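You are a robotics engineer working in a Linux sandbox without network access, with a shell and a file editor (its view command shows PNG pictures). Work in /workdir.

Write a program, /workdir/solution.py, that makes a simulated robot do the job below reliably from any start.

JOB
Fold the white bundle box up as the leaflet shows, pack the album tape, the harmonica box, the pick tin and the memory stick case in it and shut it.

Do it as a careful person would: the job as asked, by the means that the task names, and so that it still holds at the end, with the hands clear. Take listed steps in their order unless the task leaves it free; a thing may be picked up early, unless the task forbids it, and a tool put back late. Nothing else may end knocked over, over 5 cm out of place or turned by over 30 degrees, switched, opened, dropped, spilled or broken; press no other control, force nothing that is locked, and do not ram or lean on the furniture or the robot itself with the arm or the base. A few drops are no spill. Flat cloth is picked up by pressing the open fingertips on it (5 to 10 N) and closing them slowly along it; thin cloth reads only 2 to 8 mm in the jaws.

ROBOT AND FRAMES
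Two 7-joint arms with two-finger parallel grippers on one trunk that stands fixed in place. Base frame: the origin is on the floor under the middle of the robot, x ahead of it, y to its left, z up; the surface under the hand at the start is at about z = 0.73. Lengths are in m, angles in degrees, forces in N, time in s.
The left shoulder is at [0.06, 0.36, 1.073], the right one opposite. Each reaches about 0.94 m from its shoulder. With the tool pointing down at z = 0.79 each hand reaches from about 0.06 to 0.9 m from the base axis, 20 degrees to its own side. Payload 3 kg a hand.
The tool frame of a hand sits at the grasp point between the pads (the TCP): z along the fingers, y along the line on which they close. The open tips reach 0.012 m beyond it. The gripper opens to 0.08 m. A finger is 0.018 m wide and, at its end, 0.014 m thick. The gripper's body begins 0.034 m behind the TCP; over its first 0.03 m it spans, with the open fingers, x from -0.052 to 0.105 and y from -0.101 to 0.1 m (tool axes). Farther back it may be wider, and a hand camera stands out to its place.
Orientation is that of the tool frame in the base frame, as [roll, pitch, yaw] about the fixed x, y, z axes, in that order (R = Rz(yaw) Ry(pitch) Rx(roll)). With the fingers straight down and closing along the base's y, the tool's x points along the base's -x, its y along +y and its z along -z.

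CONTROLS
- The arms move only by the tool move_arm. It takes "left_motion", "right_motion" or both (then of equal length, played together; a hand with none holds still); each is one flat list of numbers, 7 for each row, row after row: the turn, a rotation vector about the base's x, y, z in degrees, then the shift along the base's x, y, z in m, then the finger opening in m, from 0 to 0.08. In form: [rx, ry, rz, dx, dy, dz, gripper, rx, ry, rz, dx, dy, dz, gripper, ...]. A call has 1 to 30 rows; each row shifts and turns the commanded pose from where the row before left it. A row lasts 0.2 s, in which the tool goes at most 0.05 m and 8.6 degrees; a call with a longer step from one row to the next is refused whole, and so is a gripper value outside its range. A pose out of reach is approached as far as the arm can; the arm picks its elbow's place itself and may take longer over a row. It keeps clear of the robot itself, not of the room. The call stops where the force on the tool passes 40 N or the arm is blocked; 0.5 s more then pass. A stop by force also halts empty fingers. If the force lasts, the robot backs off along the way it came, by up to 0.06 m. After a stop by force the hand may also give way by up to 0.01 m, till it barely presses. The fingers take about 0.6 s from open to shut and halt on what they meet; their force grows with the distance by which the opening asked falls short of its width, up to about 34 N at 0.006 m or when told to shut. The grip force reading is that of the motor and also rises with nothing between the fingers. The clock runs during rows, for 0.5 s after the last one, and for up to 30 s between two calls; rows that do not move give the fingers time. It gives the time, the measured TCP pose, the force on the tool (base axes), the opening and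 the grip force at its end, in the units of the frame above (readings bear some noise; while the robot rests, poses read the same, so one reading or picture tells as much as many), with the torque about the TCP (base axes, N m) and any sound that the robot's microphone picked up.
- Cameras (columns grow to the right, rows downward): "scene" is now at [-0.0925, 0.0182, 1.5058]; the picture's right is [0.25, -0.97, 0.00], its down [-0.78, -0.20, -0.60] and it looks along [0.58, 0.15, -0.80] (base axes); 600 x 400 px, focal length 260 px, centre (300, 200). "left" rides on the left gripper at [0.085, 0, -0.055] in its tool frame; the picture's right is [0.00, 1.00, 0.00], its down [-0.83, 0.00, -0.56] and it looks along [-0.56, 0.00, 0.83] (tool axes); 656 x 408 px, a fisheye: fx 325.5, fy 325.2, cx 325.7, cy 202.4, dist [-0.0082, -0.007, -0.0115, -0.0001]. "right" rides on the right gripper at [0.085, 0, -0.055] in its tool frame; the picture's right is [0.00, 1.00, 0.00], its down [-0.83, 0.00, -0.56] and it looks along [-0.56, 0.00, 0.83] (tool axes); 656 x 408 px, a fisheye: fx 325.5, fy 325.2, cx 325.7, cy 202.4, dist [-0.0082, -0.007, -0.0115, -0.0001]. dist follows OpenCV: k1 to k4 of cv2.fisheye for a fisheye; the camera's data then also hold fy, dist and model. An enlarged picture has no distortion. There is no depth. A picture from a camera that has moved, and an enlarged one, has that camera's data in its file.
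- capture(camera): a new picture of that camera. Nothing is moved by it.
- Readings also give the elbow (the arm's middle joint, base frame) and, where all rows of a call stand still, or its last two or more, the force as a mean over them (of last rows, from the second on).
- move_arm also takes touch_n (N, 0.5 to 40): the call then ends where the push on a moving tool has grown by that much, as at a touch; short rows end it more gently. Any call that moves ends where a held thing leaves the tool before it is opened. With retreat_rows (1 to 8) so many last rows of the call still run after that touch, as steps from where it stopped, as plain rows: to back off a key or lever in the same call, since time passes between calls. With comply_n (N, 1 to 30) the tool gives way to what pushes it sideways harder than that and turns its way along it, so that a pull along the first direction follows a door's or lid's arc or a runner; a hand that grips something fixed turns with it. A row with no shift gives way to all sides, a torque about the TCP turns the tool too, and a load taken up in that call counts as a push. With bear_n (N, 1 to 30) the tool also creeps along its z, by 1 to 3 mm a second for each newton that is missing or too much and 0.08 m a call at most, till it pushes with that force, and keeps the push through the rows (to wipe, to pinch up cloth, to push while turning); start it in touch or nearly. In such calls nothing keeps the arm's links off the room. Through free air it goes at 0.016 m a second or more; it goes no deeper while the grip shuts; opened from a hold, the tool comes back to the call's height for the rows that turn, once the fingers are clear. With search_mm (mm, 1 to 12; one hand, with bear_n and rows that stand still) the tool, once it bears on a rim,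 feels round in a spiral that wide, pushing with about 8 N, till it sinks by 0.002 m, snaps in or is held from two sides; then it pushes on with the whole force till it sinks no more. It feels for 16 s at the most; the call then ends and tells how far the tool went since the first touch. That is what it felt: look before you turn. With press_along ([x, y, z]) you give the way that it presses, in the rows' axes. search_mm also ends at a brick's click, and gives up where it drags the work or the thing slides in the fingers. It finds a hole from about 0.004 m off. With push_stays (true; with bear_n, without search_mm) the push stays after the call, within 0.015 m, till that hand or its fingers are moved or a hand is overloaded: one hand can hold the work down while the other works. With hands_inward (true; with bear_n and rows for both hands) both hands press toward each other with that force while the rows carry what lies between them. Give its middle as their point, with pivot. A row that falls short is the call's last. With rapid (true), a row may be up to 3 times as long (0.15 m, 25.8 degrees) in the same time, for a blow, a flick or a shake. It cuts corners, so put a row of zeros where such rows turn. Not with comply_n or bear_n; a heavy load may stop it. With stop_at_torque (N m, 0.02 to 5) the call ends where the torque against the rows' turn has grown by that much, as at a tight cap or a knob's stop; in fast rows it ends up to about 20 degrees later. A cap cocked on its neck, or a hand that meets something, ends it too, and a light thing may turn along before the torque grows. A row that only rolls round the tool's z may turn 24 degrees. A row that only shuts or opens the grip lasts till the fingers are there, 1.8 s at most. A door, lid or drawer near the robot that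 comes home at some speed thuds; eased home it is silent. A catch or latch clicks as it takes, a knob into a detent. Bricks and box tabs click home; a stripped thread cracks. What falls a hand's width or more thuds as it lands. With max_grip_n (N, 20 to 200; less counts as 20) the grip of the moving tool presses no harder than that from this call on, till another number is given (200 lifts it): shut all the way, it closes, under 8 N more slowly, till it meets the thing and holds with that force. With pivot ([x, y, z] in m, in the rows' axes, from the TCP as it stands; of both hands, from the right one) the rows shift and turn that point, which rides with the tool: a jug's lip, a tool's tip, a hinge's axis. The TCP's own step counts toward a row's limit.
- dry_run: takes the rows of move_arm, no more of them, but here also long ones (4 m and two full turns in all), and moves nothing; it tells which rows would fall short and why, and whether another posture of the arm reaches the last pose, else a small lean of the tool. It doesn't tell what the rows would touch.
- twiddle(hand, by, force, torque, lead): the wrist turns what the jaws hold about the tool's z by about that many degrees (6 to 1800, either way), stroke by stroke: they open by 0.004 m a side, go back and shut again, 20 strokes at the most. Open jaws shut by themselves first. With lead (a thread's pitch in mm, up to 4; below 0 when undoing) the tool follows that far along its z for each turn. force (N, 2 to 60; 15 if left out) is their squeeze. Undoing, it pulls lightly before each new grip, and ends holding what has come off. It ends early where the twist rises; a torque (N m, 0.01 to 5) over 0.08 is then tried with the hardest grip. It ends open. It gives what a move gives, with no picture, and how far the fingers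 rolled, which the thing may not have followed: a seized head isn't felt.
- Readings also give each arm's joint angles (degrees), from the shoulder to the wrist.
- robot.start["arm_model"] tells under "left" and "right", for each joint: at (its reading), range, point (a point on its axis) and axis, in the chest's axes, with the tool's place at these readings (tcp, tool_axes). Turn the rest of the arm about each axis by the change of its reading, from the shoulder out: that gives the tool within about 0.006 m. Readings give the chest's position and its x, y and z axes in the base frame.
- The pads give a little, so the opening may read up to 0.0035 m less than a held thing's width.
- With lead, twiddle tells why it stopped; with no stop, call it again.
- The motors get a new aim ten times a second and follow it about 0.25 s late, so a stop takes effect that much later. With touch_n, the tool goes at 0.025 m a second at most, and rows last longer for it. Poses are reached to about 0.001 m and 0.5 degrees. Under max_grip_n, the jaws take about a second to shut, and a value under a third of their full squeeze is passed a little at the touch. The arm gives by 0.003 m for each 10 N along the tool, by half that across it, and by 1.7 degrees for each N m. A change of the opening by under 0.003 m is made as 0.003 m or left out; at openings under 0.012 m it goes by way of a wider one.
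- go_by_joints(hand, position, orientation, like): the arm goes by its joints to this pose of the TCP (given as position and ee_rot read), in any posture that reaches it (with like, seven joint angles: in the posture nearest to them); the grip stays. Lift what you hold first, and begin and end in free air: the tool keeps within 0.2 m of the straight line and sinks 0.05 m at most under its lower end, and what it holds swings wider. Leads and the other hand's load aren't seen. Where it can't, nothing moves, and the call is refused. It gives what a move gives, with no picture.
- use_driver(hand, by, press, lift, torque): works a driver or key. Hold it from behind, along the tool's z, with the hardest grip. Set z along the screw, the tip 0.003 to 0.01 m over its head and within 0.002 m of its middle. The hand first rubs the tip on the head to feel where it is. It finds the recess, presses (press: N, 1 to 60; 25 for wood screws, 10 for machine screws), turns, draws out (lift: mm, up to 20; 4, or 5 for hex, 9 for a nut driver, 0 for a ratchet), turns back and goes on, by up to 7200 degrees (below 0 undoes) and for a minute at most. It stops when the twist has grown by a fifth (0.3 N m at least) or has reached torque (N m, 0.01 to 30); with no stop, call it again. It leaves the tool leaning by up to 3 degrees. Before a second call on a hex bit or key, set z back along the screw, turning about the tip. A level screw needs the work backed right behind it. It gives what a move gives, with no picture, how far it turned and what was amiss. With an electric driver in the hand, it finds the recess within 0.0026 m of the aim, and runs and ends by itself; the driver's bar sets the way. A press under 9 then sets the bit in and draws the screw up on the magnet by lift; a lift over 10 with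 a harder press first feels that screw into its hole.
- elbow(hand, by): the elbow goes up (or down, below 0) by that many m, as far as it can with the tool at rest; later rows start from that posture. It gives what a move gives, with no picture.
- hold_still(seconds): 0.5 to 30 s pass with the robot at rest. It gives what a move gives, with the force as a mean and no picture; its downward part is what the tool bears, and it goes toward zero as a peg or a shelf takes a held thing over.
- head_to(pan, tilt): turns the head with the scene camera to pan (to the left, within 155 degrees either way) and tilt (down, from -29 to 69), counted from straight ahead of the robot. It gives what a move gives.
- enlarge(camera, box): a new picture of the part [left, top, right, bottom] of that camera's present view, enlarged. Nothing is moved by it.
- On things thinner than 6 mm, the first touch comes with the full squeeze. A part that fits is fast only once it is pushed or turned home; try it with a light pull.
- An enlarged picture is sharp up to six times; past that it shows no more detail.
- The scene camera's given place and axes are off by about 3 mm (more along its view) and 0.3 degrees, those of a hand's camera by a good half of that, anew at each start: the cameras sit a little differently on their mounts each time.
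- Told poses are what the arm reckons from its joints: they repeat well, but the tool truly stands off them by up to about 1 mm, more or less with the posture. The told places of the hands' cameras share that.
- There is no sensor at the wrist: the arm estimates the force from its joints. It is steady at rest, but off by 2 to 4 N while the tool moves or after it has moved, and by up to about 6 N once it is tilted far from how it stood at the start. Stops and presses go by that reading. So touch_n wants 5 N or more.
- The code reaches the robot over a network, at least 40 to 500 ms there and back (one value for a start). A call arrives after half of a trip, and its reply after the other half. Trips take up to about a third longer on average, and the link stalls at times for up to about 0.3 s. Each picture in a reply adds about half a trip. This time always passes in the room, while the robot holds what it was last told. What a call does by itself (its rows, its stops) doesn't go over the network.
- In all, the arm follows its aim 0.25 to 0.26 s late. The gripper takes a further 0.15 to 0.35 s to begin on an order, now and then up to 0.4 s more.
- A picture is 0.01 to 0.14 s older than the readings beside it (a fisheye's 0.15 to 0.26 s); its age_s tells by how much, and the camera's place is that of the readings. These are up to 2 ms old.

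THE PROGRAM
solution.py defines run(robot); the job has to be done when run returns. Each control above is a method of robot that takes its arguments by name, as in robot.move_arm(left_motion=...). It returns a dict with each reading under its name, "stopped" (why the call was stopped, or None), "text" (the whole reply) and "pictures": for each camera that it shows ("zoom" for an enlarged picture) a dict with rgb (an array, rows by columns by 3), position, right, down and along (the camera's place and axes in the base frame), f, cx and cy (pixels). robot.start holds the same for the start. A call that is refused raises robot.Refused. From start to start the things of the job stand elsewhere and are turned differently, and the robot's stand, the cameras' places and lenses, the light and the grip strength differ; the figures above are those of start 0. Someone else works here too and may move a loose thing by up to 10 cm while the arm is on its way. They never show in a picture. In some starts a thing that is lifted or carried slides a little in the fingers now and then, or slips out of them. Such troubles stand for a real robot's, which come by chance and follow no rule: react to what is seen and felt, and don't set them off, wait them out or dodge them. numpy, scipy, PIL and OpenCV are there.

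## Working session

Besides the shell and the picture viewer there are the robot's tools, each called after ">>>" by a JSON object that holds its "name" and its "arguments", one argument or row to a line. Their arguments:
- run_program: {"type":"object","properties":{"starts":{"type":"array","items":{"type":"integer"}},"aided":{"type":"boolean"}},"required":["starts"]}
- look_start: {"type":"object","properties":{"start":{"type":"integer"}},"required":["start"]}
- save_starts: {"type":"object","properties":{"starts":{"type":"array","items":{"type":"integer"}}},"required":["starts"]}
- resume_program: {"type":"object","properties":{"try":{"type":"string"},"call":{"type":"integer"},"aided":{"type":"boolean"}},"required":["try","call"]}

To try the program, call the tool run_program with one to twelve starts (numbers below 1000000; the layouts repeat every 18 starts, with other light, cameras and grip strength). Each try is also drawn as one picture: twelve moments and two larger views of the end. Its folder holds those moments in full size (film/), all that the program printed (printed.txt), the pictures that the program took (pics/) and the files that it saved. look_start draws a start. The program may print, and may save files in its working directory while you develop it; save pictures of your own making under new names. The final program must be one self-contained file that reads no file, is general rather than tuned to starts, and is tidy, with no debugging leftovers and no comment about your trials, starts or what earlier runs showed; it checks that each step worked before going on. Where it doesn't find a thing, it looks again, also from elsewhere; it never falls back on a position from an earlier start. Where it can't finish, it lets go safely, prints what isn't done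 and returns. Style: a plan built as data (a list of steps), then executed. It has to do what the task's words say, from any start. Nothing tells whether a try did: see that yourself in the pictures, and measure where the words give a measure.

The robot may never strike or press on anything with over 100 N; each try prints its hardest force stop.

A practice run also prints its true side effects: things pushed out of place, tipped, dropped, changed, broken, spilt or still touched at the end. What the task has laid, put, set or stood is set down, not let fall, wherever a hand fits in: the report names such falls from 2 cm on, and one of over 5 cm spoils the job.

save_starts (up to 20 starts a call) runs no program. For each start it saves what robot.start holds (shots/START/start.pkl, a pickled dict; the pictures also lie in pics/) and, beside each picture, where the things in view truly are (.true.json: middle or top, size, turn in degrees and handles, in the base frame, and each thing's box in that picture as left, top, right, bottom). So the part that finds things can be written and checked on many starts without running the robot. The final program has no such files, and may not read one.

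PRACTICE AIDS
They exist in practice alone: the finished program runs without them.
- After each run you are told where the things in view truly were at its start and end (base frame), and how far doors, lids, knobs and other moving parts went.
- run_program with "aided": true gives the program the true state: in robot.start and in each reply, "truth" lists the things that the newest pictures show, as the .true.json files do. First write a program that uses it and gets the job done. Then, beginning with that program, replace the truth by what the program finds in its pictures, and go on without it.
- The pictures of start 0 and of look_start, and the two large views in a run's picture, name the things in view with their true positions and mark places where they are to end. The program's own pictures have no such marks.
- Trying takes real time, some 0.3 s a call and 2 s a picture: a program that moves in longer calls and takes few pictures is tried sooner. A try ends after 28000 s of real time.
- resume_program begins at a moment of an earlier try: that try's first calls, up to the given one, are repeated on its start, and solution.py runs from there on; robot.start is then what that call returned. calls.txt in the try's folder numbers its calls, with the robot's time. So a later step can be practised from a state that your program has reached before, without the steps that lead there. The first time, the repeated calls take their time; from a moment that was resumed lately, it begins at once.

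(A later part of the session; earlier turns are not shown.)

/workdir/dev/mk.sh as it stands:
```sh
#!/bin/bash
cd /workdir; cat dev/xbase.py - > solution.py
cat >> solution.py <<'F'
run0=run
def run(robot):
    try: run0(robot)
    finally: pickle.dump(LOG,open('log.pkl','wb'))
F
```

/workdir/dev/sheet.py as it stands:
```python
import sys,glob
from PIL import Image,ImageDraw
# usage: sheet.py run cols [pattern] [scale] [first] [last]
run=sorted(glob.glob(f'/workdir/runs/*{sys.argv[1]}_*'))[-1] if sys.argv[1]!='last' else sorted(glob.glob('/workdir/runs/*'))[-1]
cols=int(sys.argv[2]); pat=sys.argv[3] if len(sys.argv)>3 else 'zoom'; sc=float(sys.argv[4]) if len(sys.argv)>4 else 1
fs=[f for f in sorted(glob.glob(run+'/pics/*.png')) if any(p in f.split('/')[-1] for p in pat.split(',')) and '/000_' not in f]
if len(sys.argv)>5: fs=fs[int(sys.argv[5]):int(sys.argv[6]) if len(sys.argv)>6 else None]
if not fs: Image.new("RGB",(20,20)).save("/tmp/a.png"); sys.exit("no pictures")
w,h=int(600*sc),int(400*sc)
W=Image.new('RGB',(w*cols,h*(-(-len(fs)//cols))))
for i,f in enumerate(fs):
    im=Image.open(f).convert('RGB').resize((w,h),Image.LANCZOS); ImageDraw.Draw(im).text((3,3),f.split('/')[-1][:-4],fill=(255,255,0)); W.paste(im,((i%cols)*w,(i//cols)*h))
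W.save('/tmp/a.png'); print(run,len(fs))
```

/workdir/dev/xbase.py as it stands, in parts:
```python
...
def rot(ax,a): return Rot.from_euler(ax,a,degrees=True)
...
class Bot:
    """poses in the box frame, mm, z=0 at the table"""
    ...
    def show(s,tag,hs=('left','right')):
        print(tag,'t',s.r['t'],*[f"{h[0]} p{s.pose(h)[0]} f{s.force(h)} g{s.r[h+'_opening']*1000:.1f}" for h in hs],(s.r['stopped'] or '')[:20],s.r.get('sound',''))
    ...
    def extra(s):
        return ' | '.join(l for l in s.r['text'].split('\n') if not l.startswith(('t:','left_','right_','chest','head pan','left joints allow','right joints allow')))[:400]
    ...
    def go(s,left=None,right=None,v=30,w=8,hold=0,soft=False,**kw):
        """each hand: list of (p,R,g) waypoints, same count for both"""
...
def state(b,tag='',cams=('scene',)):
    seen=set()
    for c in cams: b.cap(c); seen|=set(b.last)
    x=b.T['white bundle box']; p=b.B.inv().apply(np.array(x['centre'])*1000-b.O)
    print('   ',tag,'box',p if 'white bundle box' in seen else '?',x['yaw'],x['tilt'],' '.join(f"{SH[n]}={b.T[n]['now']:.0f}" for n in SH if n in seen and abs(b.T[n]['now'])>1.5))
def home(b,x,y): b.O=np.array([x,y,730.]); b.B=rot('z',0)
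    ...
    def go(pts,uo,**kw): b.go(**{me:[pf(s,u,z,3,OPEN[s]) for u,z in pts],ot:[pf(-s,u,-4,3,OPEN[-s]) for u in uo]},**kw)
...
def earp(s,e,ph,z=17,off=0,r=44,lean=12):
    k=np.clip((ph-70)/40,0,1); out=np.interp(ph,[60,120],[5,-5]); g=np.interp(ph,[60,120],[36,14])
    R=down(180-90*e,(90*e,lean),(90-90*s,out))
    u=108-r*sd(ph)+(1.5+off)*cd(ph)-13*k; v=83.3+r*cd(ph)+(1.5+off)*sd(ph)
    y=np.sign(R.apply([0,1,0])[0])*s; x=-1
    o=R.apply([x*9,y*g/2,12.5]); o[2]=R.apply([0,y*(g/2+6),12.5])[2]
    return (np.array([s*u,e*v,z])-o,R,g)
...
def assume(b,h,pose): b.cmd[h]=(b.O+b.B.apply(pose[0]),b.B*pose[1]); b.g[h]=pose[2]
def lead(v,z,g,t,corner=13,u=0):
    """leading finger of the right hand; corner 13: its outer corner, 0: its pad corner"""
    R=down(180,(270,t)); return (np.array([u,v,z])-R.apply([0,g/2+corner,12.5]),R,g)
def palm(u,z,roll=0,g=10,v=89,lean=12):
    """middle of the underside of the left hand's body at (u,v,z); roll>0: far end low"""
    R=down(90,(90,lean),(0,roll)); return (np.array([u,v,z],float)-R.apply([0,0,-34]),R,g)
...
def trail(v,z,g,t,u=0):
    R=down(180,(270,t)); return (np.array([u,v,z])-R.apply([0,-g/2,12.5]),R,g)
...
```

>>> {"name": "resume_program", "arguments": {
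  "try": "038_start13",
  "call": 69,
  "aided": true
}}

```text
start 13: the program ran to its end; ended at 190 s after 51 calls; force stops 0; side effects: bundle back is still touched; bundle right back ear is still touched; bundle left back ear is still touched; picture: runs/053_start13/film.png
truly, at the start (base frame, m): white bundle box middle [0.508, 0.153, 0.731], turned 32.0 degrees; album tape middle [0.606, -0.227, 0.773], turned -92.0 degrees; white bundle box inside top [0.507, 0.154, 0.733], turned 32.0 degrees; harmonica box middle [0.516, -0.224, 0.751], turned -92.0 degrees; pick tin middle [0.432, -0.172, 0.748], turned -92.0 degrees; memory stick case middle [0.43, -0.267, 0.747], turned -92.0 degrees; white bundle box right side middle [0.621, 0.222, 0.731], turned to 0.0 degrees (shut 90.0, open 0.0); white bundle box right back ear middle [0.562, 0.317, 0.731], turned to 0.0 degrees (shut 90.0, open 0.0); box leaflet middle [0.804, 0.138, 0.863], turned -90.0 degrees; white bundle box right front ear middle [0.68, 0.127, 0.731], turned to -0.0 degrees (shut 90.0, open 0.0); white bundle box back wall middle [0.449, 0.249, 0.731], turned to -0.0 degrees (shut 90.0, open 0.0); white bundle box front wall middle [0.567, 0.057, 0.731], turned to -0.0 degrees (shut 90.0, open 0.0); white bundle box wall top middle [0.582, 0.033, 0.731], turned to -0.0 degrees (shut 90.0, open 0.0); white bundle box right lid wing middle [0.495, 0.406, 0.731], turned to 0.0 degrees (shut 90.0, open 0.0); bundle goods board middle [0.511, -0.224, 0.742], turned -92.0 degrees; white bundle box inner wall middle [0.597, 0.009, 0.731], turned to -0.0 degrees (shut 90.0, open 0.0)
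truly, at the end (base frame, m): white bundle box middle [0.488, 0.143, 0.731], turned 1.0 degrees; album tape middle [0.606, -0.227, 0.773], turned -92.0 degrees; white bundle box inside top [0.488, 0.145, 0.733], turned 1.0 degrees; harmonica box middle [0.516, -0.224, 0.751], turned -92.0 degrees; pick tin middle [0.432, -0.172, 0.748], turned -92.0 degrees; memory stick case middle [0.43, -0.267, 0.747], turned -92.0 degrees; white bundle box back wall middle [0.487, 0.255, 0.731], turned to 0.1 degrees (shut 90.0, open 0.0); white bundle box left back ear middle [0.409, 0.227, 0.757], turned to 86.7 degrees (shut 90.0, open 0.0); white bundle box right back ear middle [0.565, 0.228, 0.757], turned to 87.1 degrees (shut 90.0, open 0.0); white bundle box front wall middle [0.489, 0.031, 0.732], turned to -0.1 degrees (shut 90.0, open 0.0); white bundle box wall top middle [0.489, 0.002, 0.732], turned to 9.3 degrees (shut 90.0, open 0.0); white bundle box inner wall middle [0.489, -0.026, 0.736], turned to -1.5 degrees (shut 90.0, open 0.0); white bundle box left front ear middle [0.411, 0.06, 0.757], turned to 91.3 degrees (shut 90.0, open 0.0); white bundle box right front ear middle [0.566, 0.057, 0.757], turned to 82.7 degrees (shut 90.0, open 0.0); white bundle box left side middle [0.381, 0.142, 0.757], turned to 89.9 degrees (shut 90.0, open 0.0); white bundle box lid middle [0.486, 0.362, 0.732], turned to -0.1 degrees (shut 90.0, open 0.0)
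truly, parts that move: white bundle box right side turns from 90 (shut) to 0 (open) degrees: 0 at the start, 0 to 90.1 on the way, 89.8 at the end; white bundle box right back ear turns from 90 (shut) to 0 (open) degrees: 0 at the start, 0 to 162.8 on the way, 87.1 at the end; white bundle box right front ear turns from 90 (shut) to 0 (open) degrees: -0 at the start, -0 to 156.2 on the way, 82.7 at the end; white bundle box back wall turns from 90 (shut) to 0 (open) degrees: -0 at the start, -0 to 0.2 on the way, 0.1 at the end; white bundle box front wall turns from 90 (shut) to 0 (open) degrees: -0 at the start, -0.1 to 4.2 on the way, -0.1 at the end; white bundle box wall top turns from 90 (shut) to 0 (open) degrees: -0 at the start, -0.1 to 20.9 on the way, 9.3 at the end; white bundle box right lid wing turns from 90 (shut) to 0 (open) degrees: 0 at the start, 0 to 0 on the way, 0 at the end; white bundle box inner wall turns from 90 (shut) to 0 (open) degrees: -0 at the start, -1.5 to 14.8 on the way, -1.5 at the end
121.5 l p[-76.3  53.   28.2] f[ 2.3  3.4 -0.6] g14.0  
     box [0.  0.5 1. ] 0.0 0 ls=66 rs=78 lbe=162
    rel box [0.  0.5 1. ] 0.0 0 ls=66 rs=78 lbe=86
ear t 131.8 l p[76.2 52.3 27.8] f[ 0.1  3.4 -0.1] g14.0  
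     box [1.  0.5 1. ] 0.0 0 ls=66 rs=67 lbe=86 rbe=163
    rel box [1.  0.5 1. ] 0.0 0 ls=66 rs=67 rbe=86
far t 139.1 l p[-2.4 82.2 22.5] f[-0.9  2.6 11.8] g10.1 r p[  1.1 -51.6  15.5] f[-2.  -3.9 18.8] g80.0  
     box [1.  0.5 1. ] 0.0 0 ls=66 rs=88 lbe=86 rbe=87
near t 144.3 l p[-2.7 82.1 21.6] f[-1.9  1.9  9.2] g10.1 r p[-120.9  -47.4   55.9] f[-1.1 -0.8  0.9] g0.0  
level t 146.4 l p[-0.5 82.9 16.5] f[-4.4  1.6 22.3] g29.7 r p[-133.5  -47.2   55.8] f[-0.5  0.5  1.2] g0.0  
     box [3.  0.5 1. ] 0.0 0 ls=89 rs=90 lbe=86 rbe=87
ear t 155.1 r p[-68.1 -55.2  28.7] f[ 0.9 -0.1  1.8] g14.0  
     box [3.  0.5 1. ] 0.0 0 ls=90 rs=90 lfe=171 lbe=86 rbe=87
    rel box [4.  0.5 1. ] 0.0 0 ls=90 rs=90 lfe=91 lbe=86 rbe=87
ear t 165.3 r p[ 67.3 -54.9  28.4] f[-0.6 -0.2  0.6] g14.0  
     box [4.  0.5 1. ] 0.0 0 ls=90 rs=90 rfe=156 lbe=86 rbe=87
    rel box [4.  0.5 1. ] 0.0 0 ls=90 rs=90 rfe=83 lbe=86 rbe=87
(-188.7, -0.5, 45, 3) t 174.9 l p[-3.3 82.7 16.1] f[-0.6  2.3 22.3] g29.9 r p[   0.  -171.7   13.6] f[ -0.5 -12.7   3.6] g46.2  
     box [0. 0. 1.] 0.0 0 ls=90 lfe=91 rfe=83 lbe=86 rbe=87
(-188.3, 5, 45, 12) t 176.8 l p[-3.1 83.5 16.3] f[-0.6  5.  22.1] g29.9 r p[   0.1 -173.    20.5] f[  1.  -11.4  -0.6] g46.5  
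     box [0. 1. 2.] 0.0 0 ls=90 lfe=91 rfe=83 lbe=86 rbe=87 fw=2
(-186.2, 12, 45, 22) t 178.9 l p[-3.2 84.4 16.4] f[-0.5  6.4 22.2] g29.9 r p[   0.3 -174.6   32.3] f[ -2.1 -12.9   1.6] g46.5  
     box [1. 2. 1.] 0.0 0 ls=90 lfe=91 rfe=83 lbe=86 rbe=87 fw=3 wt=4 iw=4
(-180.3, 25, 45, 25) t 181.1 l p[-3.1 84.7 16.4] f[-0.5  7.5 21.9] g29.9 r p[   0.5 -170.8   46.4] f[ -1.6 -14.3   3.5] g46.5  
     box [1. 2. 1.] 1.0 0 ls=90 lfe=91 rfe=83 lbe=87 rbe=87 fw=4 wt=11 iw=11
(-174.8, 36, 45, 25) t 183.4 l p[-3.  84.9 16.4] f[-0.3  7.5 21.9] g29.9 r p[   0.8 -164.2   58. ] f[ -0.8 -13.1   4.3] g46.2  
     box [1. 2. 1.] 1.0 0 ls=90 lfe=91 rfe=83 lbe=87 rbe=87 fw=4 wt=21 iw=15
(-161, 55, 45, 25) t 186.3 l p[-3.  84.8 16.4] f[-0.2  6.8 22.1] g29.9 r p[  -0.3 -145.5   76.1] f[ 0.  -0.8  0. ] g45.1  
     box [1. 2. 1.] 1.0 0 ls=90 lfe=91 rfe=83 lbe=87 rbe=87 wt=9
(-140, 70, 45, 20) t 189.4 l p[-2.9 84.4 16.4] f[ 0.2  5.9 22.3] g29.9 r p[  -0.2 -123.6   89.4] f[-0.6 -1.   0.6] g45.1  
     box [1. 2. 1.] 1.0 0 ls=90 lfe=91 rfe=83 lbe=87 rbe=87 wt=9
```

```bash
cd /workdir; sed -n '96,106p' runs/053_start13/calls.txt | tr '\n' ';'; dev/mk.sh <<'E'
def run(robot):
    b=Bot(robot); home(b,483,140.5); b.g={'left':30,'right':36}
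    assume(b,'left',palm(-1,43,0,30)); home(b,487,141)
    E=lambda *a,**k: earp(1,-1,*a,**k)
    b.go(right=[E(80,30,8),E(80,17,4)]); b.go(right=[E(ph) for ph in (100,120,140,160)],v=9,hold=5); state(b,'',('right',))
    b.go(right=[E(140),E(115),E(90),E(80,30,6),E(80,85,12)],v=25); state(b,'rel',('right',))
    b.go(right=[trail(-200,85,45,3),trail(-200,8,45,3)]); b.go(right=[trail(-199,-.5,45,3)],v=3)
    for w in((-188.7,-.5,45,3),(-188.3,5,45,12),(-186.2,12,45,22),(-180.3,23,45,27),(-174,28,45,30),(-166,31,45,30),(-156,34,45,30),(-145,40,45,25),(-130,50,45,20),(-112,58,45,15)):
        b.go(right=[trail(*w)],v=3,w=4,hold=1); b.show(f'{w}'); state(b,'',('right',))
    b.go(right=[trail(-135,60,45,15),trail(-160,75,45,10),trail(-165,85,0,10)]); state(b,'rel',('right',))
E
```

```text
96 155.1 s move_arm;97 155.3 s capture;98 157.6 s move_arm;99 157.8 s capture;100 160.6 s move_arm;101 165.3 s move_arm;102 165.5 s capture;103 167.8 s move_arm;104 168.0 s capture;105 171.8 s move_arm;106 173.2 s move_arm;
```

>>> {"name": "resume_program", "arguments": {
  "try": "053_start13",
  "call": 104,
  "aided": true
}}

```text
start 13: the program ran to its end; ended at 205 s after 29 calls; force stops 0; side effects: bundle back is still touched; bundle right back ear is still touched; bundle left back ear is still touched; picture: runs/054_start13/film.png
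truly, at the start (base frame, m): white bundle box middle [0.508, 0.153, 0.731], turned 32.0 degrees; album tape middle [0.606, -0.227, 0.773], turned -92.0 degrees; white bundle box inside top [0.507, 0.154, 0.733], turned 32.0 degrees; harmonica box middle [0.516, -0.224, 0.751], turned -92.0 degrees; pick tin middle [0.432, -0.172, 0.748], turned -92.0 degrees; memory stick case middle [0.43, -0.267, 0.747], turned -92.0 degrees; white bundle box right side middle [0.621, 0.222, 0.731], turned to 0.0 degrees (shut 90.0, open 0.0); white bundle box right back ear middle [0.562, 0.317, 0.731], turned to 0.0 degrees (shut 90.0, open 0.0); box leaflet middle [0.804, 0.138, 0.863], turned -90.0 degrees; white bundle box right front ear middle [0.68, 0.127, 0.731], turned to -0.0 degrees (shut 90.0, open 0.0); white bundle box back wall middle [0.449, 0.249, 0.731], turned to -0.0 degrees (shut 90.0, open 0.0); white bundle box front wall middle [0.567, 0.057, 0.731], turned to -0.0 degrees (shut 90.0, open 0.0); white bundle box wall top middle [0.582, 0.033, 0.731], turned to -0.0 degrees (shut 90.0, open 0.0); white bundle box right lid wing middle [0.495, 0.406, 0.731], turned to 0.0 degrees (shut 90.0, open 0.0); bundle goods board middle [0.511, -0.224, 0.742], turned -92.0 degrees; white bundle box inner wall middle [0.597, 0.009, 0.731], turned to -0.0 degrees (shut 90.0, open 0.0)
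truly, at the end (base frame, m): white bundle box middle [0.488, 0.143, 0.731], turned 1.0 degrees; album tape middle [0.606, -0.227, 0.773], turned -92.0 degrees; white bundle box inside top [0.488, 0.145, 0.733], turned 1.0 degrees; harmonica box middle [0.516, -0.224, 0.751], turned -92.0 degrees; pick tin middle [0.432, -0.172, 0.748], turned -92.0 degrees; memory stick case middle [0.43, -0.267, 0.747], turned -92.0 degrees; white bundle box back wall middle [0.487, 0.255, 0.731], turned to 0.1 degrees (shut 90.0, open 0.0); white bundle box inner wall middle [0.49, -0.017, 0.752], turned to 50.1 degrees (shut 90.0, open 0.0); white bundle box left back ear middle [0.409, 0.227, 0.757], turned to 86.6 degrees (shut 90.0, open 0.0); white bundle box right back ear middle [0.565, 0.228, 0.757], turned to 87.9 degrees (shut 90.0, open 0.0); white bundle box wall top middle [0.49, 0.002, 0.732], turned to 2.5 degrees (shut 90.0, open 0.0); white bundle box front wall middle [0.49, 0.031, 0.732], turned to 0.4 degrees (shut 90.0, open 0.0); white bundle box left side middle [0.382, 0.141, 0.757], turned to 90.0 degrees (shut 90.0, open 0.0); white bundle box left front ear middle [0.412, 0.059, 0.757], turned to 91.3 degrees (shut 90.0, open 0.0); white bundle box right side middle [0.595, 0.144, 0.757], turned to 89.5 degrees (shut 90.0, open 0.0); white bundle box right front ear middle [0.567, 0.062, 0.757], turned to 92.6 degrees (shut 90.0, open 0.0)
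truly, parts that move: white bundle box right side turns from 90 (shut) to 0 (open) degrees: 0 at the start, 0 to 90.1 on the way, 89.5 at the end; white bundle box right back ear turns from 90 (shut) to 0 (open) degrees: 0 at the start, 0 to 162.8 on the way, 87.9 at the end; white bundle box right front ear turns from 90 (shut) to 0 (open) degrees: -0 at the start, -0 to 167.8 on the way, 92.6 at the end; white bundle box back wall turns from 90 (shut) to 0 (open) degrees: -0 at the start, -0 to 0.2 on the way, 0.1 at the end; white bundle box front wall turns from 90 (shut) to 0 (open) degrees: -0 at the start, -0.3 to 3.1 on the way, 0.4 at the end; white bundle box wall top turns from 90 (shut) to 0 (open) degrees: -0 at the start, -0 to 15.9 on the way, 2.5 at the end; white bundle box right lid wing turns from 90 (shut) to 0 (open) degrees: 0 at the start, 0 to 0 on the way, 0 at the end; white bundle box inner wall turns from 90 (shut) to 0 (open) degrees: -0 at the start, -0 to 90.8 on the way, 50.1 at the end
     box [0. 0. 1.] 0.0 0 ls=90 rs=90 rfe=168 lbe=86 rbe=87
    rel box [0. 0. 1.] 0.0 0 ls=90 rs=90 rfe=93 lbe=86 rbe=87
(-188.7, -0.5, 45, 3) t 182.6 l p[-3.1 82.5 16.2] f[-0.7  2.  22.3] g29.9 r p[   1.  -171.8   13.6] f[ -2.7 -13.3   5.6] g46.5  
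     box [0. 0. 1.] 0.0 0 ls=90 rs=90 lfe=91 rfe=93 rbe=87
(-188.3, 5, 45, 12) t 184.5 l p[-3.  83.4 16.5] f[-0.2  6.1 22.7] g29.9 r p[   1.2 -173.3   21.1] f[-0.3 -8.  -0.4] g46.0  
     box [0. 1. 2.] 0.0 0 ls=90 rs=90 lfe=91 rfe=93 rbe=87 fw=2
(-186.2, 12, 45, 22) t 186.6 l p[-2.9 83.9 16.5] f[ 1.6  7.7 21.8] g29.9 r p[   1.7 -174.9   31.9] f[ -0.6 -12.2   0.9] g46.5  
     box [1. 2. 1.] 1.0 0 ls=90 lfe=91 rfe=93 lbe=86 rbe=87 fw=3 wt=4 iw=4
(-180.3, 23, 45, 27) t 188.9 l p[-2.9 84.3 16.3] f[ 1.7  8.5 21.4] g29.9 r p[   1.7 -172.1   45.4] f[ -1.4 -15.2   3.4] g46.7  
     box [1. 2. 1.] 1.0 0 ls=90 lfe=91 rfe=93 lbe=87 rbe=87 fw=2 wt=12 iw=12
(-174, 28, 45, 30) t 190.7 l p[-2.9 84.7 16.3] f[ 1.6  9.8 21.5] g29.9 r p[   2.2 -167.6   52.7] f[ -2.7 -18.5   7.5] g46.5  
     box [1. 2. 1.] 1.0 0 ls=90 lfe=91 rfe=93 lbe=87 rbe=87 wt=16 iw=21
(-166, 31, 45, 30) t 192.6 l p[-2.9 85.  16.4] f[ 2.  10.3 21.1] g29.9 r p[   2.3 -161.1   59.1] f[ -2.6 -19.2  16.1] g46.2  
     box [1. 3. 1.] 1.0 0 ls=90 lfe=91 rfe=93 lbe=87 rbe=87 wt=14 iw=34
(-156, 34, 45, 30) t 194.7 l p[-2.9 85.  16.4] f[ 2.2 10.6 20.8] g29.9 r p[   2.4 -149.2   66. ] f[ -5.4 -16.4  27.6] g45.3  
     box [1. 3. 1.] 1.0 0 ls=90 lfe=91 rfe=93 lbe=87 rbe=87 wt=5 iw=61
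(-145, 40, 45, 25) t 197.0 l p[-2.9 85.  16.4] f[ 1.9 10.2 21.2] g29.9 r p[   2.5 -131.2   69.5] f[-2.6 -6.3 20.5] g44.6  
     box [1. 3. 1.] 1.0 0 ls=90 rs=90 lfe=91 rfe=93 lbe=86 rbe=88 wt=4 iw=83
(-130, 50, 45, 20) t 199.7 l p[-2.8 84.8 16.4] f[ 1.1  9.6 22.2] g29.9 r p[   1.2 -113.7   70.3] f[ 2.4 -3.1  2.5] g45.3  
     box [1. 3. 1.] 1.0 0 ls=90 rs=90 lfe=91 rfe=93 lbe=87 rbe=88 wt=11 iw=91
(-112, 58, 45, 15) t 202.3 l p[-2.8 84.5 16.4] f[ 1.3  8.9 21.6] g29.9 r p[  1.  -93.8  75.8] f[-1.2 -1.1 -0.4] g45.1  
     box [1. 2. 1.] 1.0 0 ls=90 rs=90 lfe=91 rfe=93 lbe=87 rbe=88 wt=2 iw=50
    rel box [1. 2. 1.] 1.0 0 ls=90 rs=90 lfe=91 rfe=93 lbe=87 rbe=88 wt=2 iw=50
```

```bash
cd /workdir; sed -n '104,113p' runs/054_start13/calls.txt | tr '\n' ';'; dev/mk.sh <<'E'
def run(robot):
    b=Bot(robot); home(b,483,140.5); b.g={'left':30,'right':36}
    assume(b,'left',palm(-1,43,0,30)); home(b,487,141)
    b.go(right=[trail(-200,85,80,3),trail(-200,8,80,3)]); b.go(right=[trail(-199,-.5,80,3)],v=3)
    b.go(right=[trail(*w) for w in((-188,-.5,80,3),(-186,12,80,3),(-179.5,24,80,3),(-170,33,80,3))],v=3,w=4,hold=1); b.show('bite'); state(b,'',('right',))
    b.go(right=[trail(*w) for w in((-186,24,80,3),(-200,10,80,8),(-200,2.5,80,10))],v=6,hold=1); b.show('rel'); state(b,'',('right',))
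    for w in((-190,3,80,12),(-186,8,80,20),(-181,18,80,25),(-172,32,80,28),(-155,48,80,28),(-130,62,70,20),(-108,68,45,10)):
        b.go(right=[trail(*w)],v=4,w=4,hold=1); b.show(f'{w}'); state(b,'',('right',))
    b.go(right=[trail(-150,75,45,10),trail(-170,100,30,10),lead(-170,100,0,10)]); state(b,'rel',('right',))
E
```

```text
104 168.0 s capture;105 169.5 s move_arm;106 173.0 s move_arm;107 173.2 s capture;108 175.5 s move_arm;109 175.7 s capture;110 179.5 s move_arm;111 180.9 s move_arm;112 182.6 s move_arm;113 182.8 s capture;
```

>>> {"name": "resume_program", "arguments": {
  "try": "054_start13",
  "call": 109,
  "aided": true
}}

```text
start 13: the program ran to its end; ended at 207 s after 22 calls; force stops 0; side effects: bundle back is still touched; bundle right back ear is still touched; bundle left back ear is still touched; picture: runs/055_start13/film.png
truly, at the start (base frame, m): white bundle box middle [0.508, 0.153, 0.731], turned 32.0 degrees; album tape middle [0.606, -0.227, 0.773], turned -92.0 degrees; white bundle box inside top [0.507, 0.154, 0.733], turned 32.0 degrees; harmonica box middle [0.516, -0.224, 0.751], turned -92.0 degrees; pick tin middle [0.432, -0.172, 0.748], turned -92.0 degrees; memory stick case middle [0.43, -0.267, 0.747], turned -92.0 degrees; white bundle box right side middle [0.621, 0.222, 0.731], turned to 0.0 degrees (shut 90.0, open 0.0); white bundle box right back ear middle [0.562, 0.317, 0.731], turned to 0.0 degrees (shut 90.0, open 0.0); box leaflet middle [0.804, 0.138, 0.863], turned -90.0 degrees; white bundle box right front ear middle [0.68, 0.127, 0.731], turned to -0.0 degrees (shut 90.0, open 0.0); white bundle box back wall middle [0.449, 0.249, 0.731], turned to -0.0 degrees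 (shut 90.0, open 0.0); white bundle box front wall middle [0.567, 0.057, 0.731], turned to -0.0 degrees (shut 90.0, open 0.0); white bundle box wall top middle [0.582, 0.033, 0.731], turned to -0.0 degrees (shut 90.0, open 0.0); white bundle box right lid wing middle [0.495, 0.406, 0.731], turned to 0.0 degrees (shut 90.0, open 0.0); bundle goods board middle [0.511, -0.224, 0.742], turned -92.0 degrees; white bundle box inner wall middle [0.597, 0.009, 0.731], turned to -0.0 degrees (shut 90.0, open 0.0)
truly, at the end (base frame, m): white bundle box middle [0.488, 0.142, 0.731], turned 1.0 degrees; album tape middle [0.606, -0.227, 0.773], turned -92.0 degrees; white bundle box inside top [0.488, 0.144, 0.733], turned 1.0 degrees; harmonica box middle [0.516, -0.224, 0.751], turned -92.0 degrees; pick tin middle [0.432, -0.172, 0.748], turned -92.0 degrees; memory stick case middle [0.43, -0.267, 0.747], turned -92.0 degrees; white bundle box back wall middle [0.487, 0.255, 0.731], turned to 0.1 degrees (shut 90.0, open 0.0); white bundle box inner wall middle [0.489, -0.01, 0.78], turned to 14.4 degrees (shut 90.0, open 0.0); white bundle box left back ear middle [0.409, 0.225, 0.757], turned to 89.7 degrees (shut 90.0, open 0.0); white bundle box right back ear middle [0.565, 0.227, 0.757], turned to 88.4 degrees (shut 90.0, open 0.0); white bundle box wall top middle [0.489, 0.009, 0.76], turned to 3.1 degrees (shut 90.0, open 0.0); white bundle box front wall middle [0.489, 0.034, 0.745], turned to 30.8 degrees (shut 90.0, open 0.0); white bundle box left side middle [0.381, 0.141, 0.757], turned to 89.3 degrees (shut 90.0, open 0.0); white bundle box right side middle [0.595, 0.143, 0.757], turned to 89.4 degrees (shut 90.0, open 0.0); white bundle box lid middle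 [0.486, 0.362, 0.732], turned to -0.1 degrees (shut 90.0, open 0.0); white bundle box left front ear middle [0.411, 0.059, 0.757], turned to 91.3 degrees (shut 90.0, open 0.0)
truly, parts that move: white bundle box right side turns from 90 (shut) to 0 (open) degrees: 0 at the start, 0 to 89.8 on the way, 89.4 at the end; white bundle box right back ear turns from 90 (shut) to 0 (open) degrees: 0 at the start, 0 to 92.5 on the way, 88.4 at the end; white bundle box right front ear turns from 90 (shut) to 0 (open) degrees: -0 at the start, -0 to 167.8 on the way, 92.6 at the end; white bundle box back wall turns from 90 (shut) to 0 (open) degrees: -0 at the start, -0 to 4.2 on the way, 0.1 at the end; white bundle box front wall turns from 90 (shut) to 0 (open) degrees: -0 at the start, -0.1 to 66.3 on the way, 30.8 at the end; white bundle box wall top turns from 90 (shut) to 0 (open) degrees: -0 at the start, -0 to 14.5 on the way, 3.1 at the end; white bundle box right lid wing turns from 90 (shut) to 0 (open) degrees: 0 at the start, 0 to 0 on the way, 0 at the end; white bundle box inner wall turns from 90 (shut) to 0 (open) degrees: -0 at the start, -0 to 33.6 on the way, 14.4 at the end
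bite t 185.6 l p[-2.7 84.7 16.4] f[ 1.  10.3 21.4] g29.9 r p[   2.  -136.2   51.3] f[ -2.2 -16.1  10.8] g80.0  
     box [1. 2. 1.] 1.0 0 ls=90 lfe=91 rfe=93 lbe=87 rbe=87 wt=14 iw=34
rel t 188.9 l p[-2.7 84.4 16.4] f[ 0.2  9.2 22.6] g29.9 r p[   0.9 -162.9   21.8] f[-0.6  0.   0.5] g80.0  
     box [1. 2. 1.] 1.0 0 ls=90 lfe=91 rfe=93 lbe=87 rbe=87 wt=2 iw=13
(-190, 3, 80, 12) t 190.8 l p[-2.7 84.2 16.4] f[ 1.1  7.9 21.9] g29.9 r p[   1.2 -153.4   23.8] f[-0.1 -1.9  0.4] g80.0  
     box [1. 2. 1.] 1.0 0 ls=90 lfe=91 rfe=93 lbe=87 rbe=87 wt=2 iw=13
(-186, 8, 80, 20) t 192.7 l p[-2.7 84.1 16.4] f[ 0.4  8.8 22.1] g29.9 r p[   0.7 -153.5   33.5] f[ 0.4 -2.8  1.8] g80.0  
     box [1. 2. 1.] 1.0 0 ls=90 lfe=91 rfe=93 lbe=87 rbe=87 wt=4 iw=17
(-181, 18, 80, 25) t 194.7 l p[-2.7 84.  16.4] f[ 0.9  7.8 21.9] g29.9 r p[   0.8 -150.1   46.6] f[ 0.3 -4.   2.5] g80.0  
     box [1. 2. 1.] 1.0 0 ls=90 lfe=91 rfe=93 lbe=87 rbe=87 fw=4 wt=7 iw=20
(-172, 32, 80, 28) t 197.0 l p[-2.7 84.  16.4] f[ 1.1  7.8 21.8] g29.9 r p[   0.5 -142.3   62. ] f[-0.2 -4.9  1.2] g80.0  
     box [1. 2. 4.] 1.0 2 ls=90 rs=90 lfe=91 rfe=93 lbe=89 rbe=89 fw=8 wt=9 iw=23 bw=2
(-155, 48, 80, 28) t 199.5 l p[-2.7 84.  16.4] f[ 1.1  7.7 22. ] g29.9 r p[   0.5 -126.6   78.6] f[ 0.3 -6.8  2.1] g80.0  
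     box [1. 2. 3.] 1.0 1 ls=90 rs=90 lfe=91 rfe=93 lbe=88 rbe=89 fw=16 wt=14 iw=32
(-130, 62, 70, 20) t 202.2 l p[-2.6 83.9 16.5] f[ 1.2  7.3 21.9] g29.9 r p[   1.3 -102.1   85.5] f[-0.8 -5.3  0.4] g70.8  
     box [1. 2. 8.] 1.0 4 ls=90 rs=90 lfe=91 rfe=93 lbe=94 rbe=92 fw=40 wt=8 iw=19 bw=4
(-108, 68, 45, 10) t 204.2 l p[-2.6 83.8 16.4] f[ 1.1  7.2 21.9] g29.9 r p[  1.1 -87.9  84.1] f[ 0.6 -3.4  0. ] g45.1  
     box [1. 2. 4.] 1.0 2 ls=90 rs=90 lfe=91 rfe=93 lbe=90 rbe=90 fw=66 wt=6 iw=17 bw=2
    rel box [1. 1. 1.] 1.0 0 ls=89 rs=89 lfe=91 lbe=90 rbe=88 fw=31 wt=3 iw=14
```

```bash
cd /workdir; tail -1 runs/055_start13/calls.txt; dev/mk.sh <<'E'
def run(robot):
    b=Bot(robot); home(b,483,140.5); b.g={'left':30,'right':0}
    assume(b,'left',palm(-1,43,0,30)); home(b,488,142.3); b.B=rot('z',.6)
    b.go(right=[lead(-180,95,0,10),lead(-180,55,0,15)])
    b.go(right=[lead(-150,60,0,18),lead(-122,68,0,20),lead(-95,75,20,20)],v=8,hold=1); state(b,'',('right',))
    for w in((-78,76,30,20),(-66,73,30,20),(-55.5,66,30,20),(-61.5,52,28,15,0),(-62,40,27,8,0),(-66,29,23,3,0),(-72,20,17,0,0),(-77,16,12,0,0),(-79.5,14,7,0,0),(-79.5,8,7,0,0),(-79.5,4,7,0,0)):
        b.go(right=[lead(*w)],v=4,w=5,hold=1,soft=True); b.show(f'{w}'); state(b,'',('right',)); print(b.extra())
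    b.go(right=[lead(-68,6,30,0,0)],hold=2); b.go(right=[lead(-68,90,30,0,0)],hold=1,soft=True); state(b,'rel',('right',)); print(b.extra())
E
```

```text
131 206.7 s capture
```

>>> {"name": "resume_program", "arguments": {
  "try": "055_start13",
  "call": 131,
  "aided": true
}}

```text
start 13: the program ran to its end; ended at 235 s after 27 calls; force stops 4, the hardest at 44 N; side effects: bundle front is still touched; bundle inner is still touched; bundle left back ear is still touched; picture: runs/056_start13/film.png
truly, at the start (base frame, m): white bundle box middle [0.508, 0.153, 0.731], turned 32.0 degrees; album tape middle [0.606, -0.227, 0.773], turned -92.0 degrees; white bundle box inside top [0.507, 0.154, 0.733], turned 32.0 degrees; harmonica box middle [0.516, -0.224, 0.751], turned -92.0 degrees; pick tin middle [0.432, -0.172, 0.748], turned -92.0 degrees; memory stick case middle [0.43, -0.267, 0.747], turned -92.0 degrees; white bundle box right side middle [0.621, 0.222, 0.731], turned to 0.0 degrees (shut 90.0, open 0.0); white bundle box right back ear middle [0.562, 0.317, 0.731], turned to 0.0 degrees (shut 90.0, open 0.0); box leaflet middle [0.804, 0.138, 0.863], turned -90.0 degrees; white bundle box right front ear middle [0.68, 0.127, 0.731], turned to -0.0 degrees (shut 90.0, open 0.0); white bundle box back wall middle [0.449, 0.249, 0.731], turned to -0.0 degrees (shut 90.0, open 0.0); white bundle box front wall middle [0.567, 0.057, 0.731], turned to -0.0 degrees (shut 90.0, open 0.0); white bundle box wall top middle [0.582, 0.033, 0.731], turned to -0.0 degrees (shut 90.0, open 0.0); white bundle box right lid wing middle [0.495, 0.406, 0.731], turned to 0.0 degrees (shut 90.0, open 0.0); bundle goods board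 middle [0.511, -0.224, 0.742], turned -92.0 degrees; white bundle box inner wall middle [0.597, 0.009, 0.731], turned to -0.0 degrees (shut 90.0, open 0.0)
truly, at the end (base frame, m): white bundle box middle [0.491, 0.143, 0.731], turned 1.0 degrees; album tape middle [0.606, -0.227, 0.773], turned -92.0 degrees; white bundle box inside top [0.491, 0.145, 0.733], turned 1.0 degrees; harmonica box middle [0.516, -0.224, 0.751], turned -92.0 degrees; pick tin middle [0.432, -0.172, 0.748], turned -92.0 degrees; memory stick case middle [0.43, -0.267, 0.747], turned -92.0 degrees; white bundle box inner wall middle [0.492, 0.07, 0.759], turned to 75.5 degrees (shut 90.0, open 0.0); white bundle box front wall middle [0.492, 0.056, 0.757], turned to 88.7 degrees (shut 90.0, open 0.0); white bundle box wall top middle [0.492, 0.059, 0.783], turned to 87.5 degrees (shut 90.0, open 0.0); white bundle box back wall middle [0.489, 0.255, 0.731], turned to 0.0 degrees (shut 90.0, open 0.0); white bundle box left back ear middle [0.411, 0.227, 0.758], turned to 86.1 degrees (shut 90.0, open 0.0); white bundle box left front ear middle [0.414, 0.058, 0.758], turned to 89.7 degrees (shut 90.0, open 0.0); white bundle box right front ear middle [0.57, 0.061, 0.758], turned to 89.6 degrees (shut 90.0, open 0.0); white bundle box right back ear middle [0.568, 0.229, 0.758], turned to 86.5 degrees (shut 90.0, open 0.0); white bundle box left side middle [0.384, 0.141, 0.757], turned to 89.0 degrees (shut 90.0, open 0.0); white bundle box right side middle [0.598, 0.145, 0.757], turned to 88.9 degrees (shut 90.0, open 0.0)
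truly, parts that move: white bundle box right side turns from 90 (shut) to 0 (open) degrees: 0 at the start, 0 to 90.1 on the way, 88.9 at the end; white bundle box right back ear turns from 90 (shut) to 0 (open) degrees: 0 at the start, 0 to 92.5 on the way, 86.5 at the end; white bundle box right front ear turns from 90 (shut) to 0 (open) degrees: -0 at the start, -0 to 109 on the way, 89.6 at the end; white bundle box back wall turns from 90 (shut) to 0 (open) degrees: -0 at the start, -0 to 4.2 on the way, 0 at the end; white bundle box front wall turns from 90 (shut) to 0 (open) degrees: -0 at the start, -0.1 to 91.2 on the way, 88.7 at the end; white bundle box wall top turns from 90 (shut) to 0 (open) degrees: -0 at the start, -0 to 96.5 on the way, 87.5 at the end; white bundle box right lid wing turns from 90 (shut) to 0 (open) degrees: 0 at the start, 0 to 0 on the way, 0 at the end; white bundle box inner wall turns from 90 (shut) to 0 (open) degrees: -0 at the start, -0 to 84.7 on the way, 75.5 at the end
.6] g30.1 r p[  2.1 -77.4  51. ] f[-0.1 -1.3 -0.2] g23.9 stopped in row 4 (ri 
     box [0.  0.7 3. ] 1.0 1 ls=90 rs=90 lfe=90 rfe=90 lbe=85 rbe=86 fw=88 wt=96 iw=38
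stops so far: 1, the hardest at 40 N | stopped in row 4 (right hand): the force on the tool passed its limit at 40 N (the readings are from after the stop); the commanded pose is now the measured one
(-72, 20, 17, 0, 0) t 225.4 l p[-2.7 82.3 16.8] f[1.9 1.  0.7] g30.1 r p[  2.  -78.3  48.1] f[ 0.5 -1.2  0.8] g18.4 stopped in row 4 (ri 
     box [1.  1.7 3. ] 1.0 1 ls=90 rs=90 lfe=90 rfe=90 lbe=86 rbe=86 fw=89 wt=96 iw=57
stops so far: 1, the hardest at 40 N | stopped in row 4 (right hand): the held thing left the tool; the commanded pose is now the measured one
(-77, 16, 12, 0, 0) t 227.8 l p[-3.  81.9 17.1] f[1.5 1.3 1.7] g30.1 r p[  2.7 -78.8  45.2] f[-4.5 -0.6 33.5] g15.6  
     box [2.  3.7 1. ] 1.0 0 ls=90 rs=90 lfe=90 rfe=90 lbe=86 rbe=86 fw=89 wt=96 iw=64
stops so far: 1, the hardest at 40 N
SHORT right 19.2 stops so far: 1, the hardest at 40 N
(-79.5, 14, 7, 0, 0) t 229.8 l p[-3.  81.9 17.2] f[1.5 1.3 1.8] g30.1 r p[  2.8 -78.7  45. ] f[-5.9 -2.  37.6] g15.4  
     box [2.  3.7 1. ] 1.0 0 ls=90 rs=90 lfe=90 rfe=90 lbe=86 rbe=86 fw=89 wt=95 iw=65
stops so far: 1, the hardest at 40 N
(-79.5, 8, 7, 0, 0) t 231.2 l p[-2.4 82.3 18. ] f[2.3 1.6 0.3] g30.1 r p[  4.4 -78.8  46.1] f[ 1.4 -1.   4.8] g14.3 stopped in row 2 (ri 
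     box [3.  4.7 2. ] 1.0 0 ls=90 rs=89 lfe=90 rfe=90 lbe=86 rbe=87 fw=89 wt=89 iw=74
stops so far: 2, the hardest at 43 N | stopped in row 2 (right hand): the force on the tool passed its limit at 43 N (the readings are from after the stop); the commanded pose is now the measured one
(-79.5, 4, 7, 0, 0) t 233.4 l p[-2.6 82.3 18.2] f[-0.3  0.9  4. ] g30.1 r p[  5.3 -78.1  46.7] f[ 1.  -2.4  4.1] g12.9 stopped in row 6 (ri 
     box [4.1 5.7 2. ] 1.0 0 ls=89 rs=89 lfe=90 rfe=90 lbe=87 rbe=88 fw=89 wt=82 iw=85
stops so far: 3, the hardest at 44 N | stopped in row 6 (right hand): the force on the tool passed its limit at 44 N (the readings are from after the stop); the commanded pose is now the measured one
STOP stopped in row 3 (right hand): the force on the tool passed its limit at 40 N (the reading
stop t 235.0 l p[-3.  81.9 17.2] f[-0.3  2.5 -0.1] g30.1 r p[  2.6 -79.   33.7] f[-0.  -1.1  2.7] g30.6 stopped in row 3 (ri 
  ANG stop [0.491, 0.142, 0.731] 1.0 0 {'iw': 73.3, 'fw': 88.5, 'wt': 86.4, 'lbe': 86.0, 'lfe': 89.5, 'rfe': 89.5, 'rbe': 86.4, 'ls': 88.9, 'rs': 88.9}
```

```bash
cd /workdir; cut -c1-190 runs/056_start13/printed.txt | grep -v '^$' | head -16;  sed -n '132,158p' runs/056_start13/calls.txt | tr '\n' ';'; python3 dev/sheet.py 056 3 right 0.9 3 12
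```

```text
     box [-0.  -0.3  2. ] 1.0 0 ls=89 rs=89 lfe=91 rfe=93 lbe=90 rbe=89 fw=79 wt=7 iw=19
(-78, 76, 30, 20) t 213.4 l p[-2.7 82.  16.2] f[ 1.4  6.1 21.9] g29.9 r p[   0.4 -109.1   78.3] f[ 0.5 -4.8  0.7] g29.9  
     box [-0.  -0.3  3. ] 1.0 1 ls=89 rs=89 lfe=91 rfe=93 lbe=91 rbe=90 fw=91 wt=9 iw=20
(-66, 73, 30, 20) t 215.5 l p[-2.6 82.  16.3] f[ 1.5  6.4 22.1] g29.9 r p[  0.9 -98.6  76. ] f[-0.8 -8.7  3. ] g29.7  
     box [-0.  -0.3  5. ] 1.0 2 ls=89 rs=89 lfe=104 rfe=104 lbe=93 rbe=91 fw=91 wt=23 iw=30 bw=2
(-55.5, 66, 30, 20) t 217.6 l p[-2.6 82.  16.2] f[ 1.4  6.3 21.6] g29.9 r p[  0.9 -87.   69.8] f[ 0.5 -8.   3.2] g29.9  
     box [-0.  -0.3  1. ] 1.0 0 ls=89 rs=89 lfe=109 rfe=109 lbe=90 rbe=89 fw=91 wt=38 iw=29
(-61.5, 52, 28, 15, 0) t 219.4 l p[-2.6 82.  16.2] f[ 1.8  5.9 21.2] g29.9 r p[  1.2 -78.6  63.6] f[ 0.2 -4.5  6.8] g26.9  
     box [-0.  -0.3  1. ] 1.0 0 ls=89 rs=89 lfe=107 rfe=107 lbe=90 rbe=89 fw=91 wt=62 iw=28
(-62, 40, 27, 8, 0) t 221.3 l p[-2.6 82.  16.2] f[ 2.1  6.7 21.1] g29.9 r p[  1.3 -76.8  59.9] f[-3.6 -7.2 22. ] g26.9  
     box [-0.  -0.3  1. ] 1.0 0 ls=90 rs=90 lfe=106 rfe=106 lbe=89 rbe=87 fw=91 wt=74 iw=30
(-66, 29, 23, 3, 0) t 223.3 l p[-2.7 81.9 16.6] f[2.8 2.3 1.6] g30.1 r p[  2.1 -77.4  51. ] f[-0.1 -1.3 -0.2] g23.9 stopped in row 4 (ri 
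     box [0.  0.7 3. ] 1.0 1 ls=90 rs=90 lfe=90 rfe=90 lbe=85 rbe=86 fw=88 wt=96 iw=38
stops so far: 1, the hardest at 40 N | stopped in row 4 (right hand): the force on the tool passed its limit at 40 N (the readings are from after the stop); the commanded pose is now the mea
(-72, 20, 17, 0, 0) t 225.4 l p[-2.7 82.3 16.8] f[1.9 1.  0.7] g30.1 r p[  2.  -78.3  48.1] f[ 0.5 -1.2  0.8] g18.4 stopped in row 4 (ri 
     box [1.  1.7 3. ] 1.0 1 ls=90 rs=90 lfe=90 rfe=90 lbe=86 rbe=86 fw=89 wt=96 iw=57
132 208.2 s move_arm;133 211.3 s move_arm;134 211.6 s capture;135 213.4 s move_arm;136 213.6 s capture;137 215.5 s move_arm;138 215.7 s capture;139 217.6 s move_arm;140 217.8 s capture;141 219.4 s move_arm;142 219.7 s capture;143 221.3 s move_arm;144 221.5 s capture;145 223.3 s move_arm;146 223.6 s capture;147 225.4 s move_arm;148 225.6 s capture;149 227.8 s move_arm;150 228.1 s capture;151 229.8 s move_arm;152 230.1 s capture;153 231.2 s move_arm;154 231.4 s capture;155 233.4 s move_arm;156 233.6 s capture;157 235.0 s move_arm;158 235.2 s capture;/workdir/runs/056_start13 9
```

View /tmp/a.png

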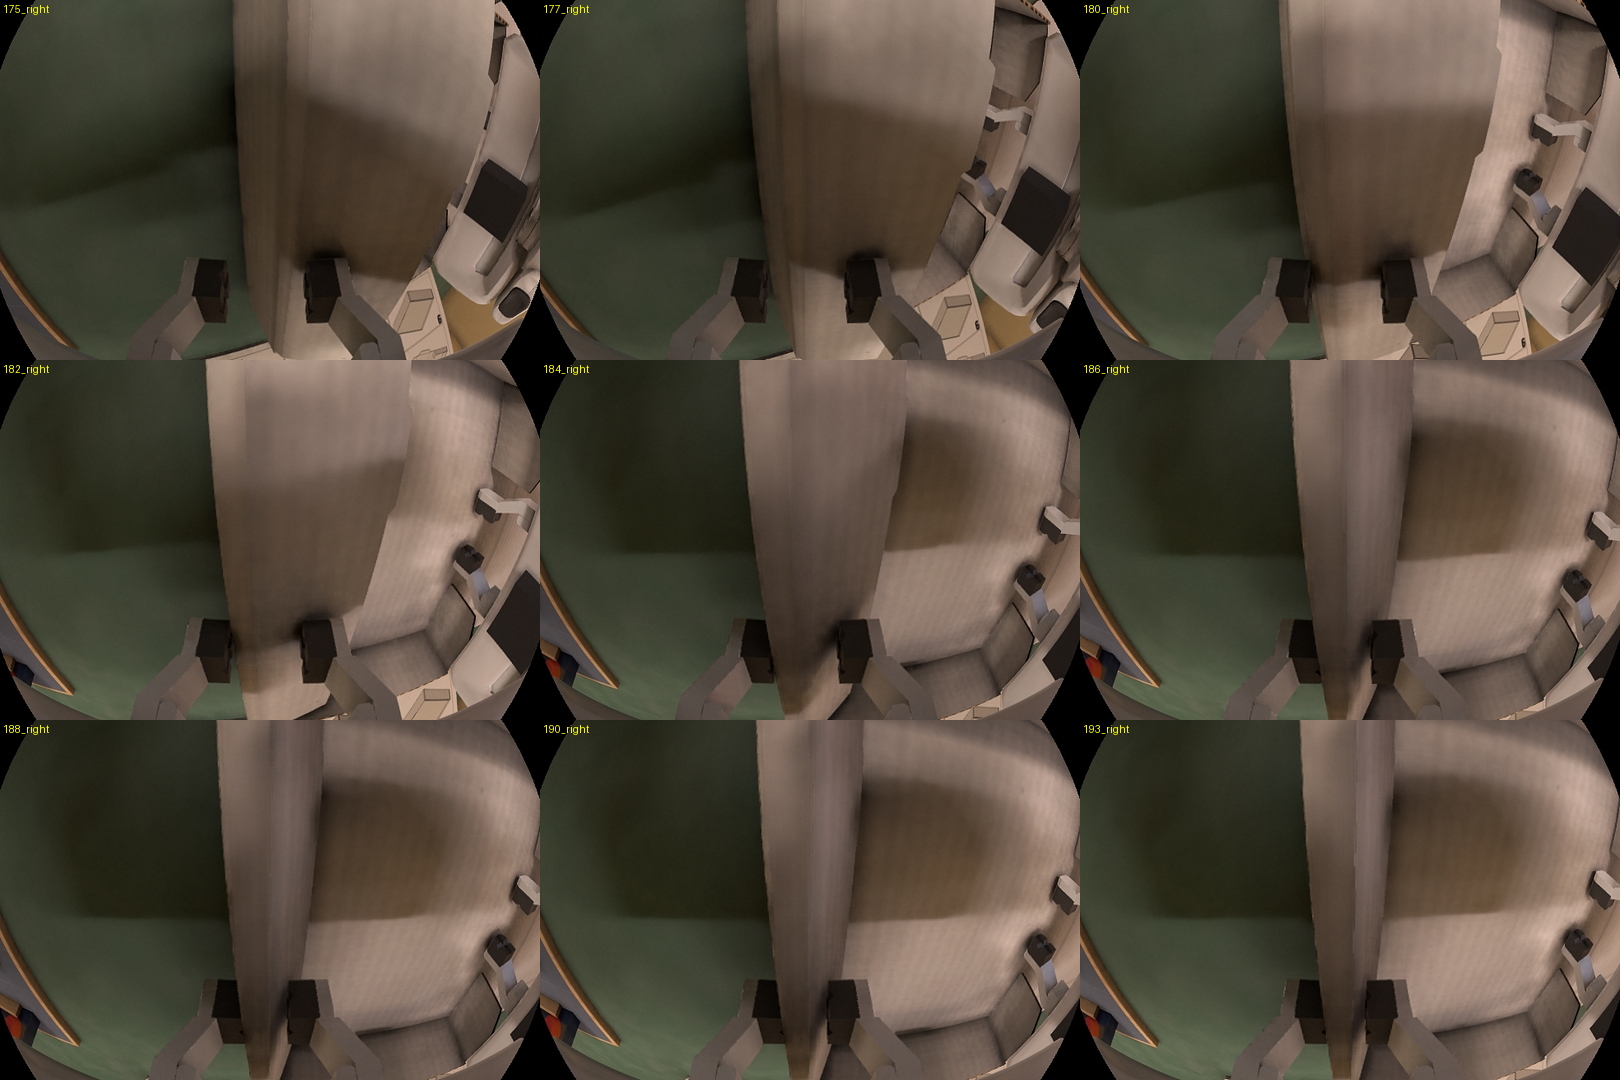

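```bash
cd /workdir; dev/mk.sh <<'E'
def run(robot):
    b=Bot(robot); home(b,483,140.5); b.g={'left':30,'right':30}
    assume(b,'left',palm(-1,43,0,30)); home(b,488,142.3); b.B=rot('z',.6); assume(b,'right',lead(-55.5,66,30,20))
    for w in((-57,55,36,15,0),(-48,49,43,10,0),(-51,36,40,5,0),(-56,24,34,0,0),(-62,14,27,0,0),(-72,11,16,0,0),(-79,11,7,0,0),(-81,11,3,0,0),(-81,7,3,0,0)):
        b.go(right=[lead(*w)],v=4,w=5,hold=2,soft=True); b.show(f'{w}'); state(b,'',('right',)); print(b.extra())
    b.go(right=[lead(-68,7,30,0,0)],hold=2,soft=True); b.go(right=[lead(-68,90,30,0,0)],hold=1,soft=True); state(b,'rel',('right',)); print(b.extra())
E
```

```text
(no output)
```

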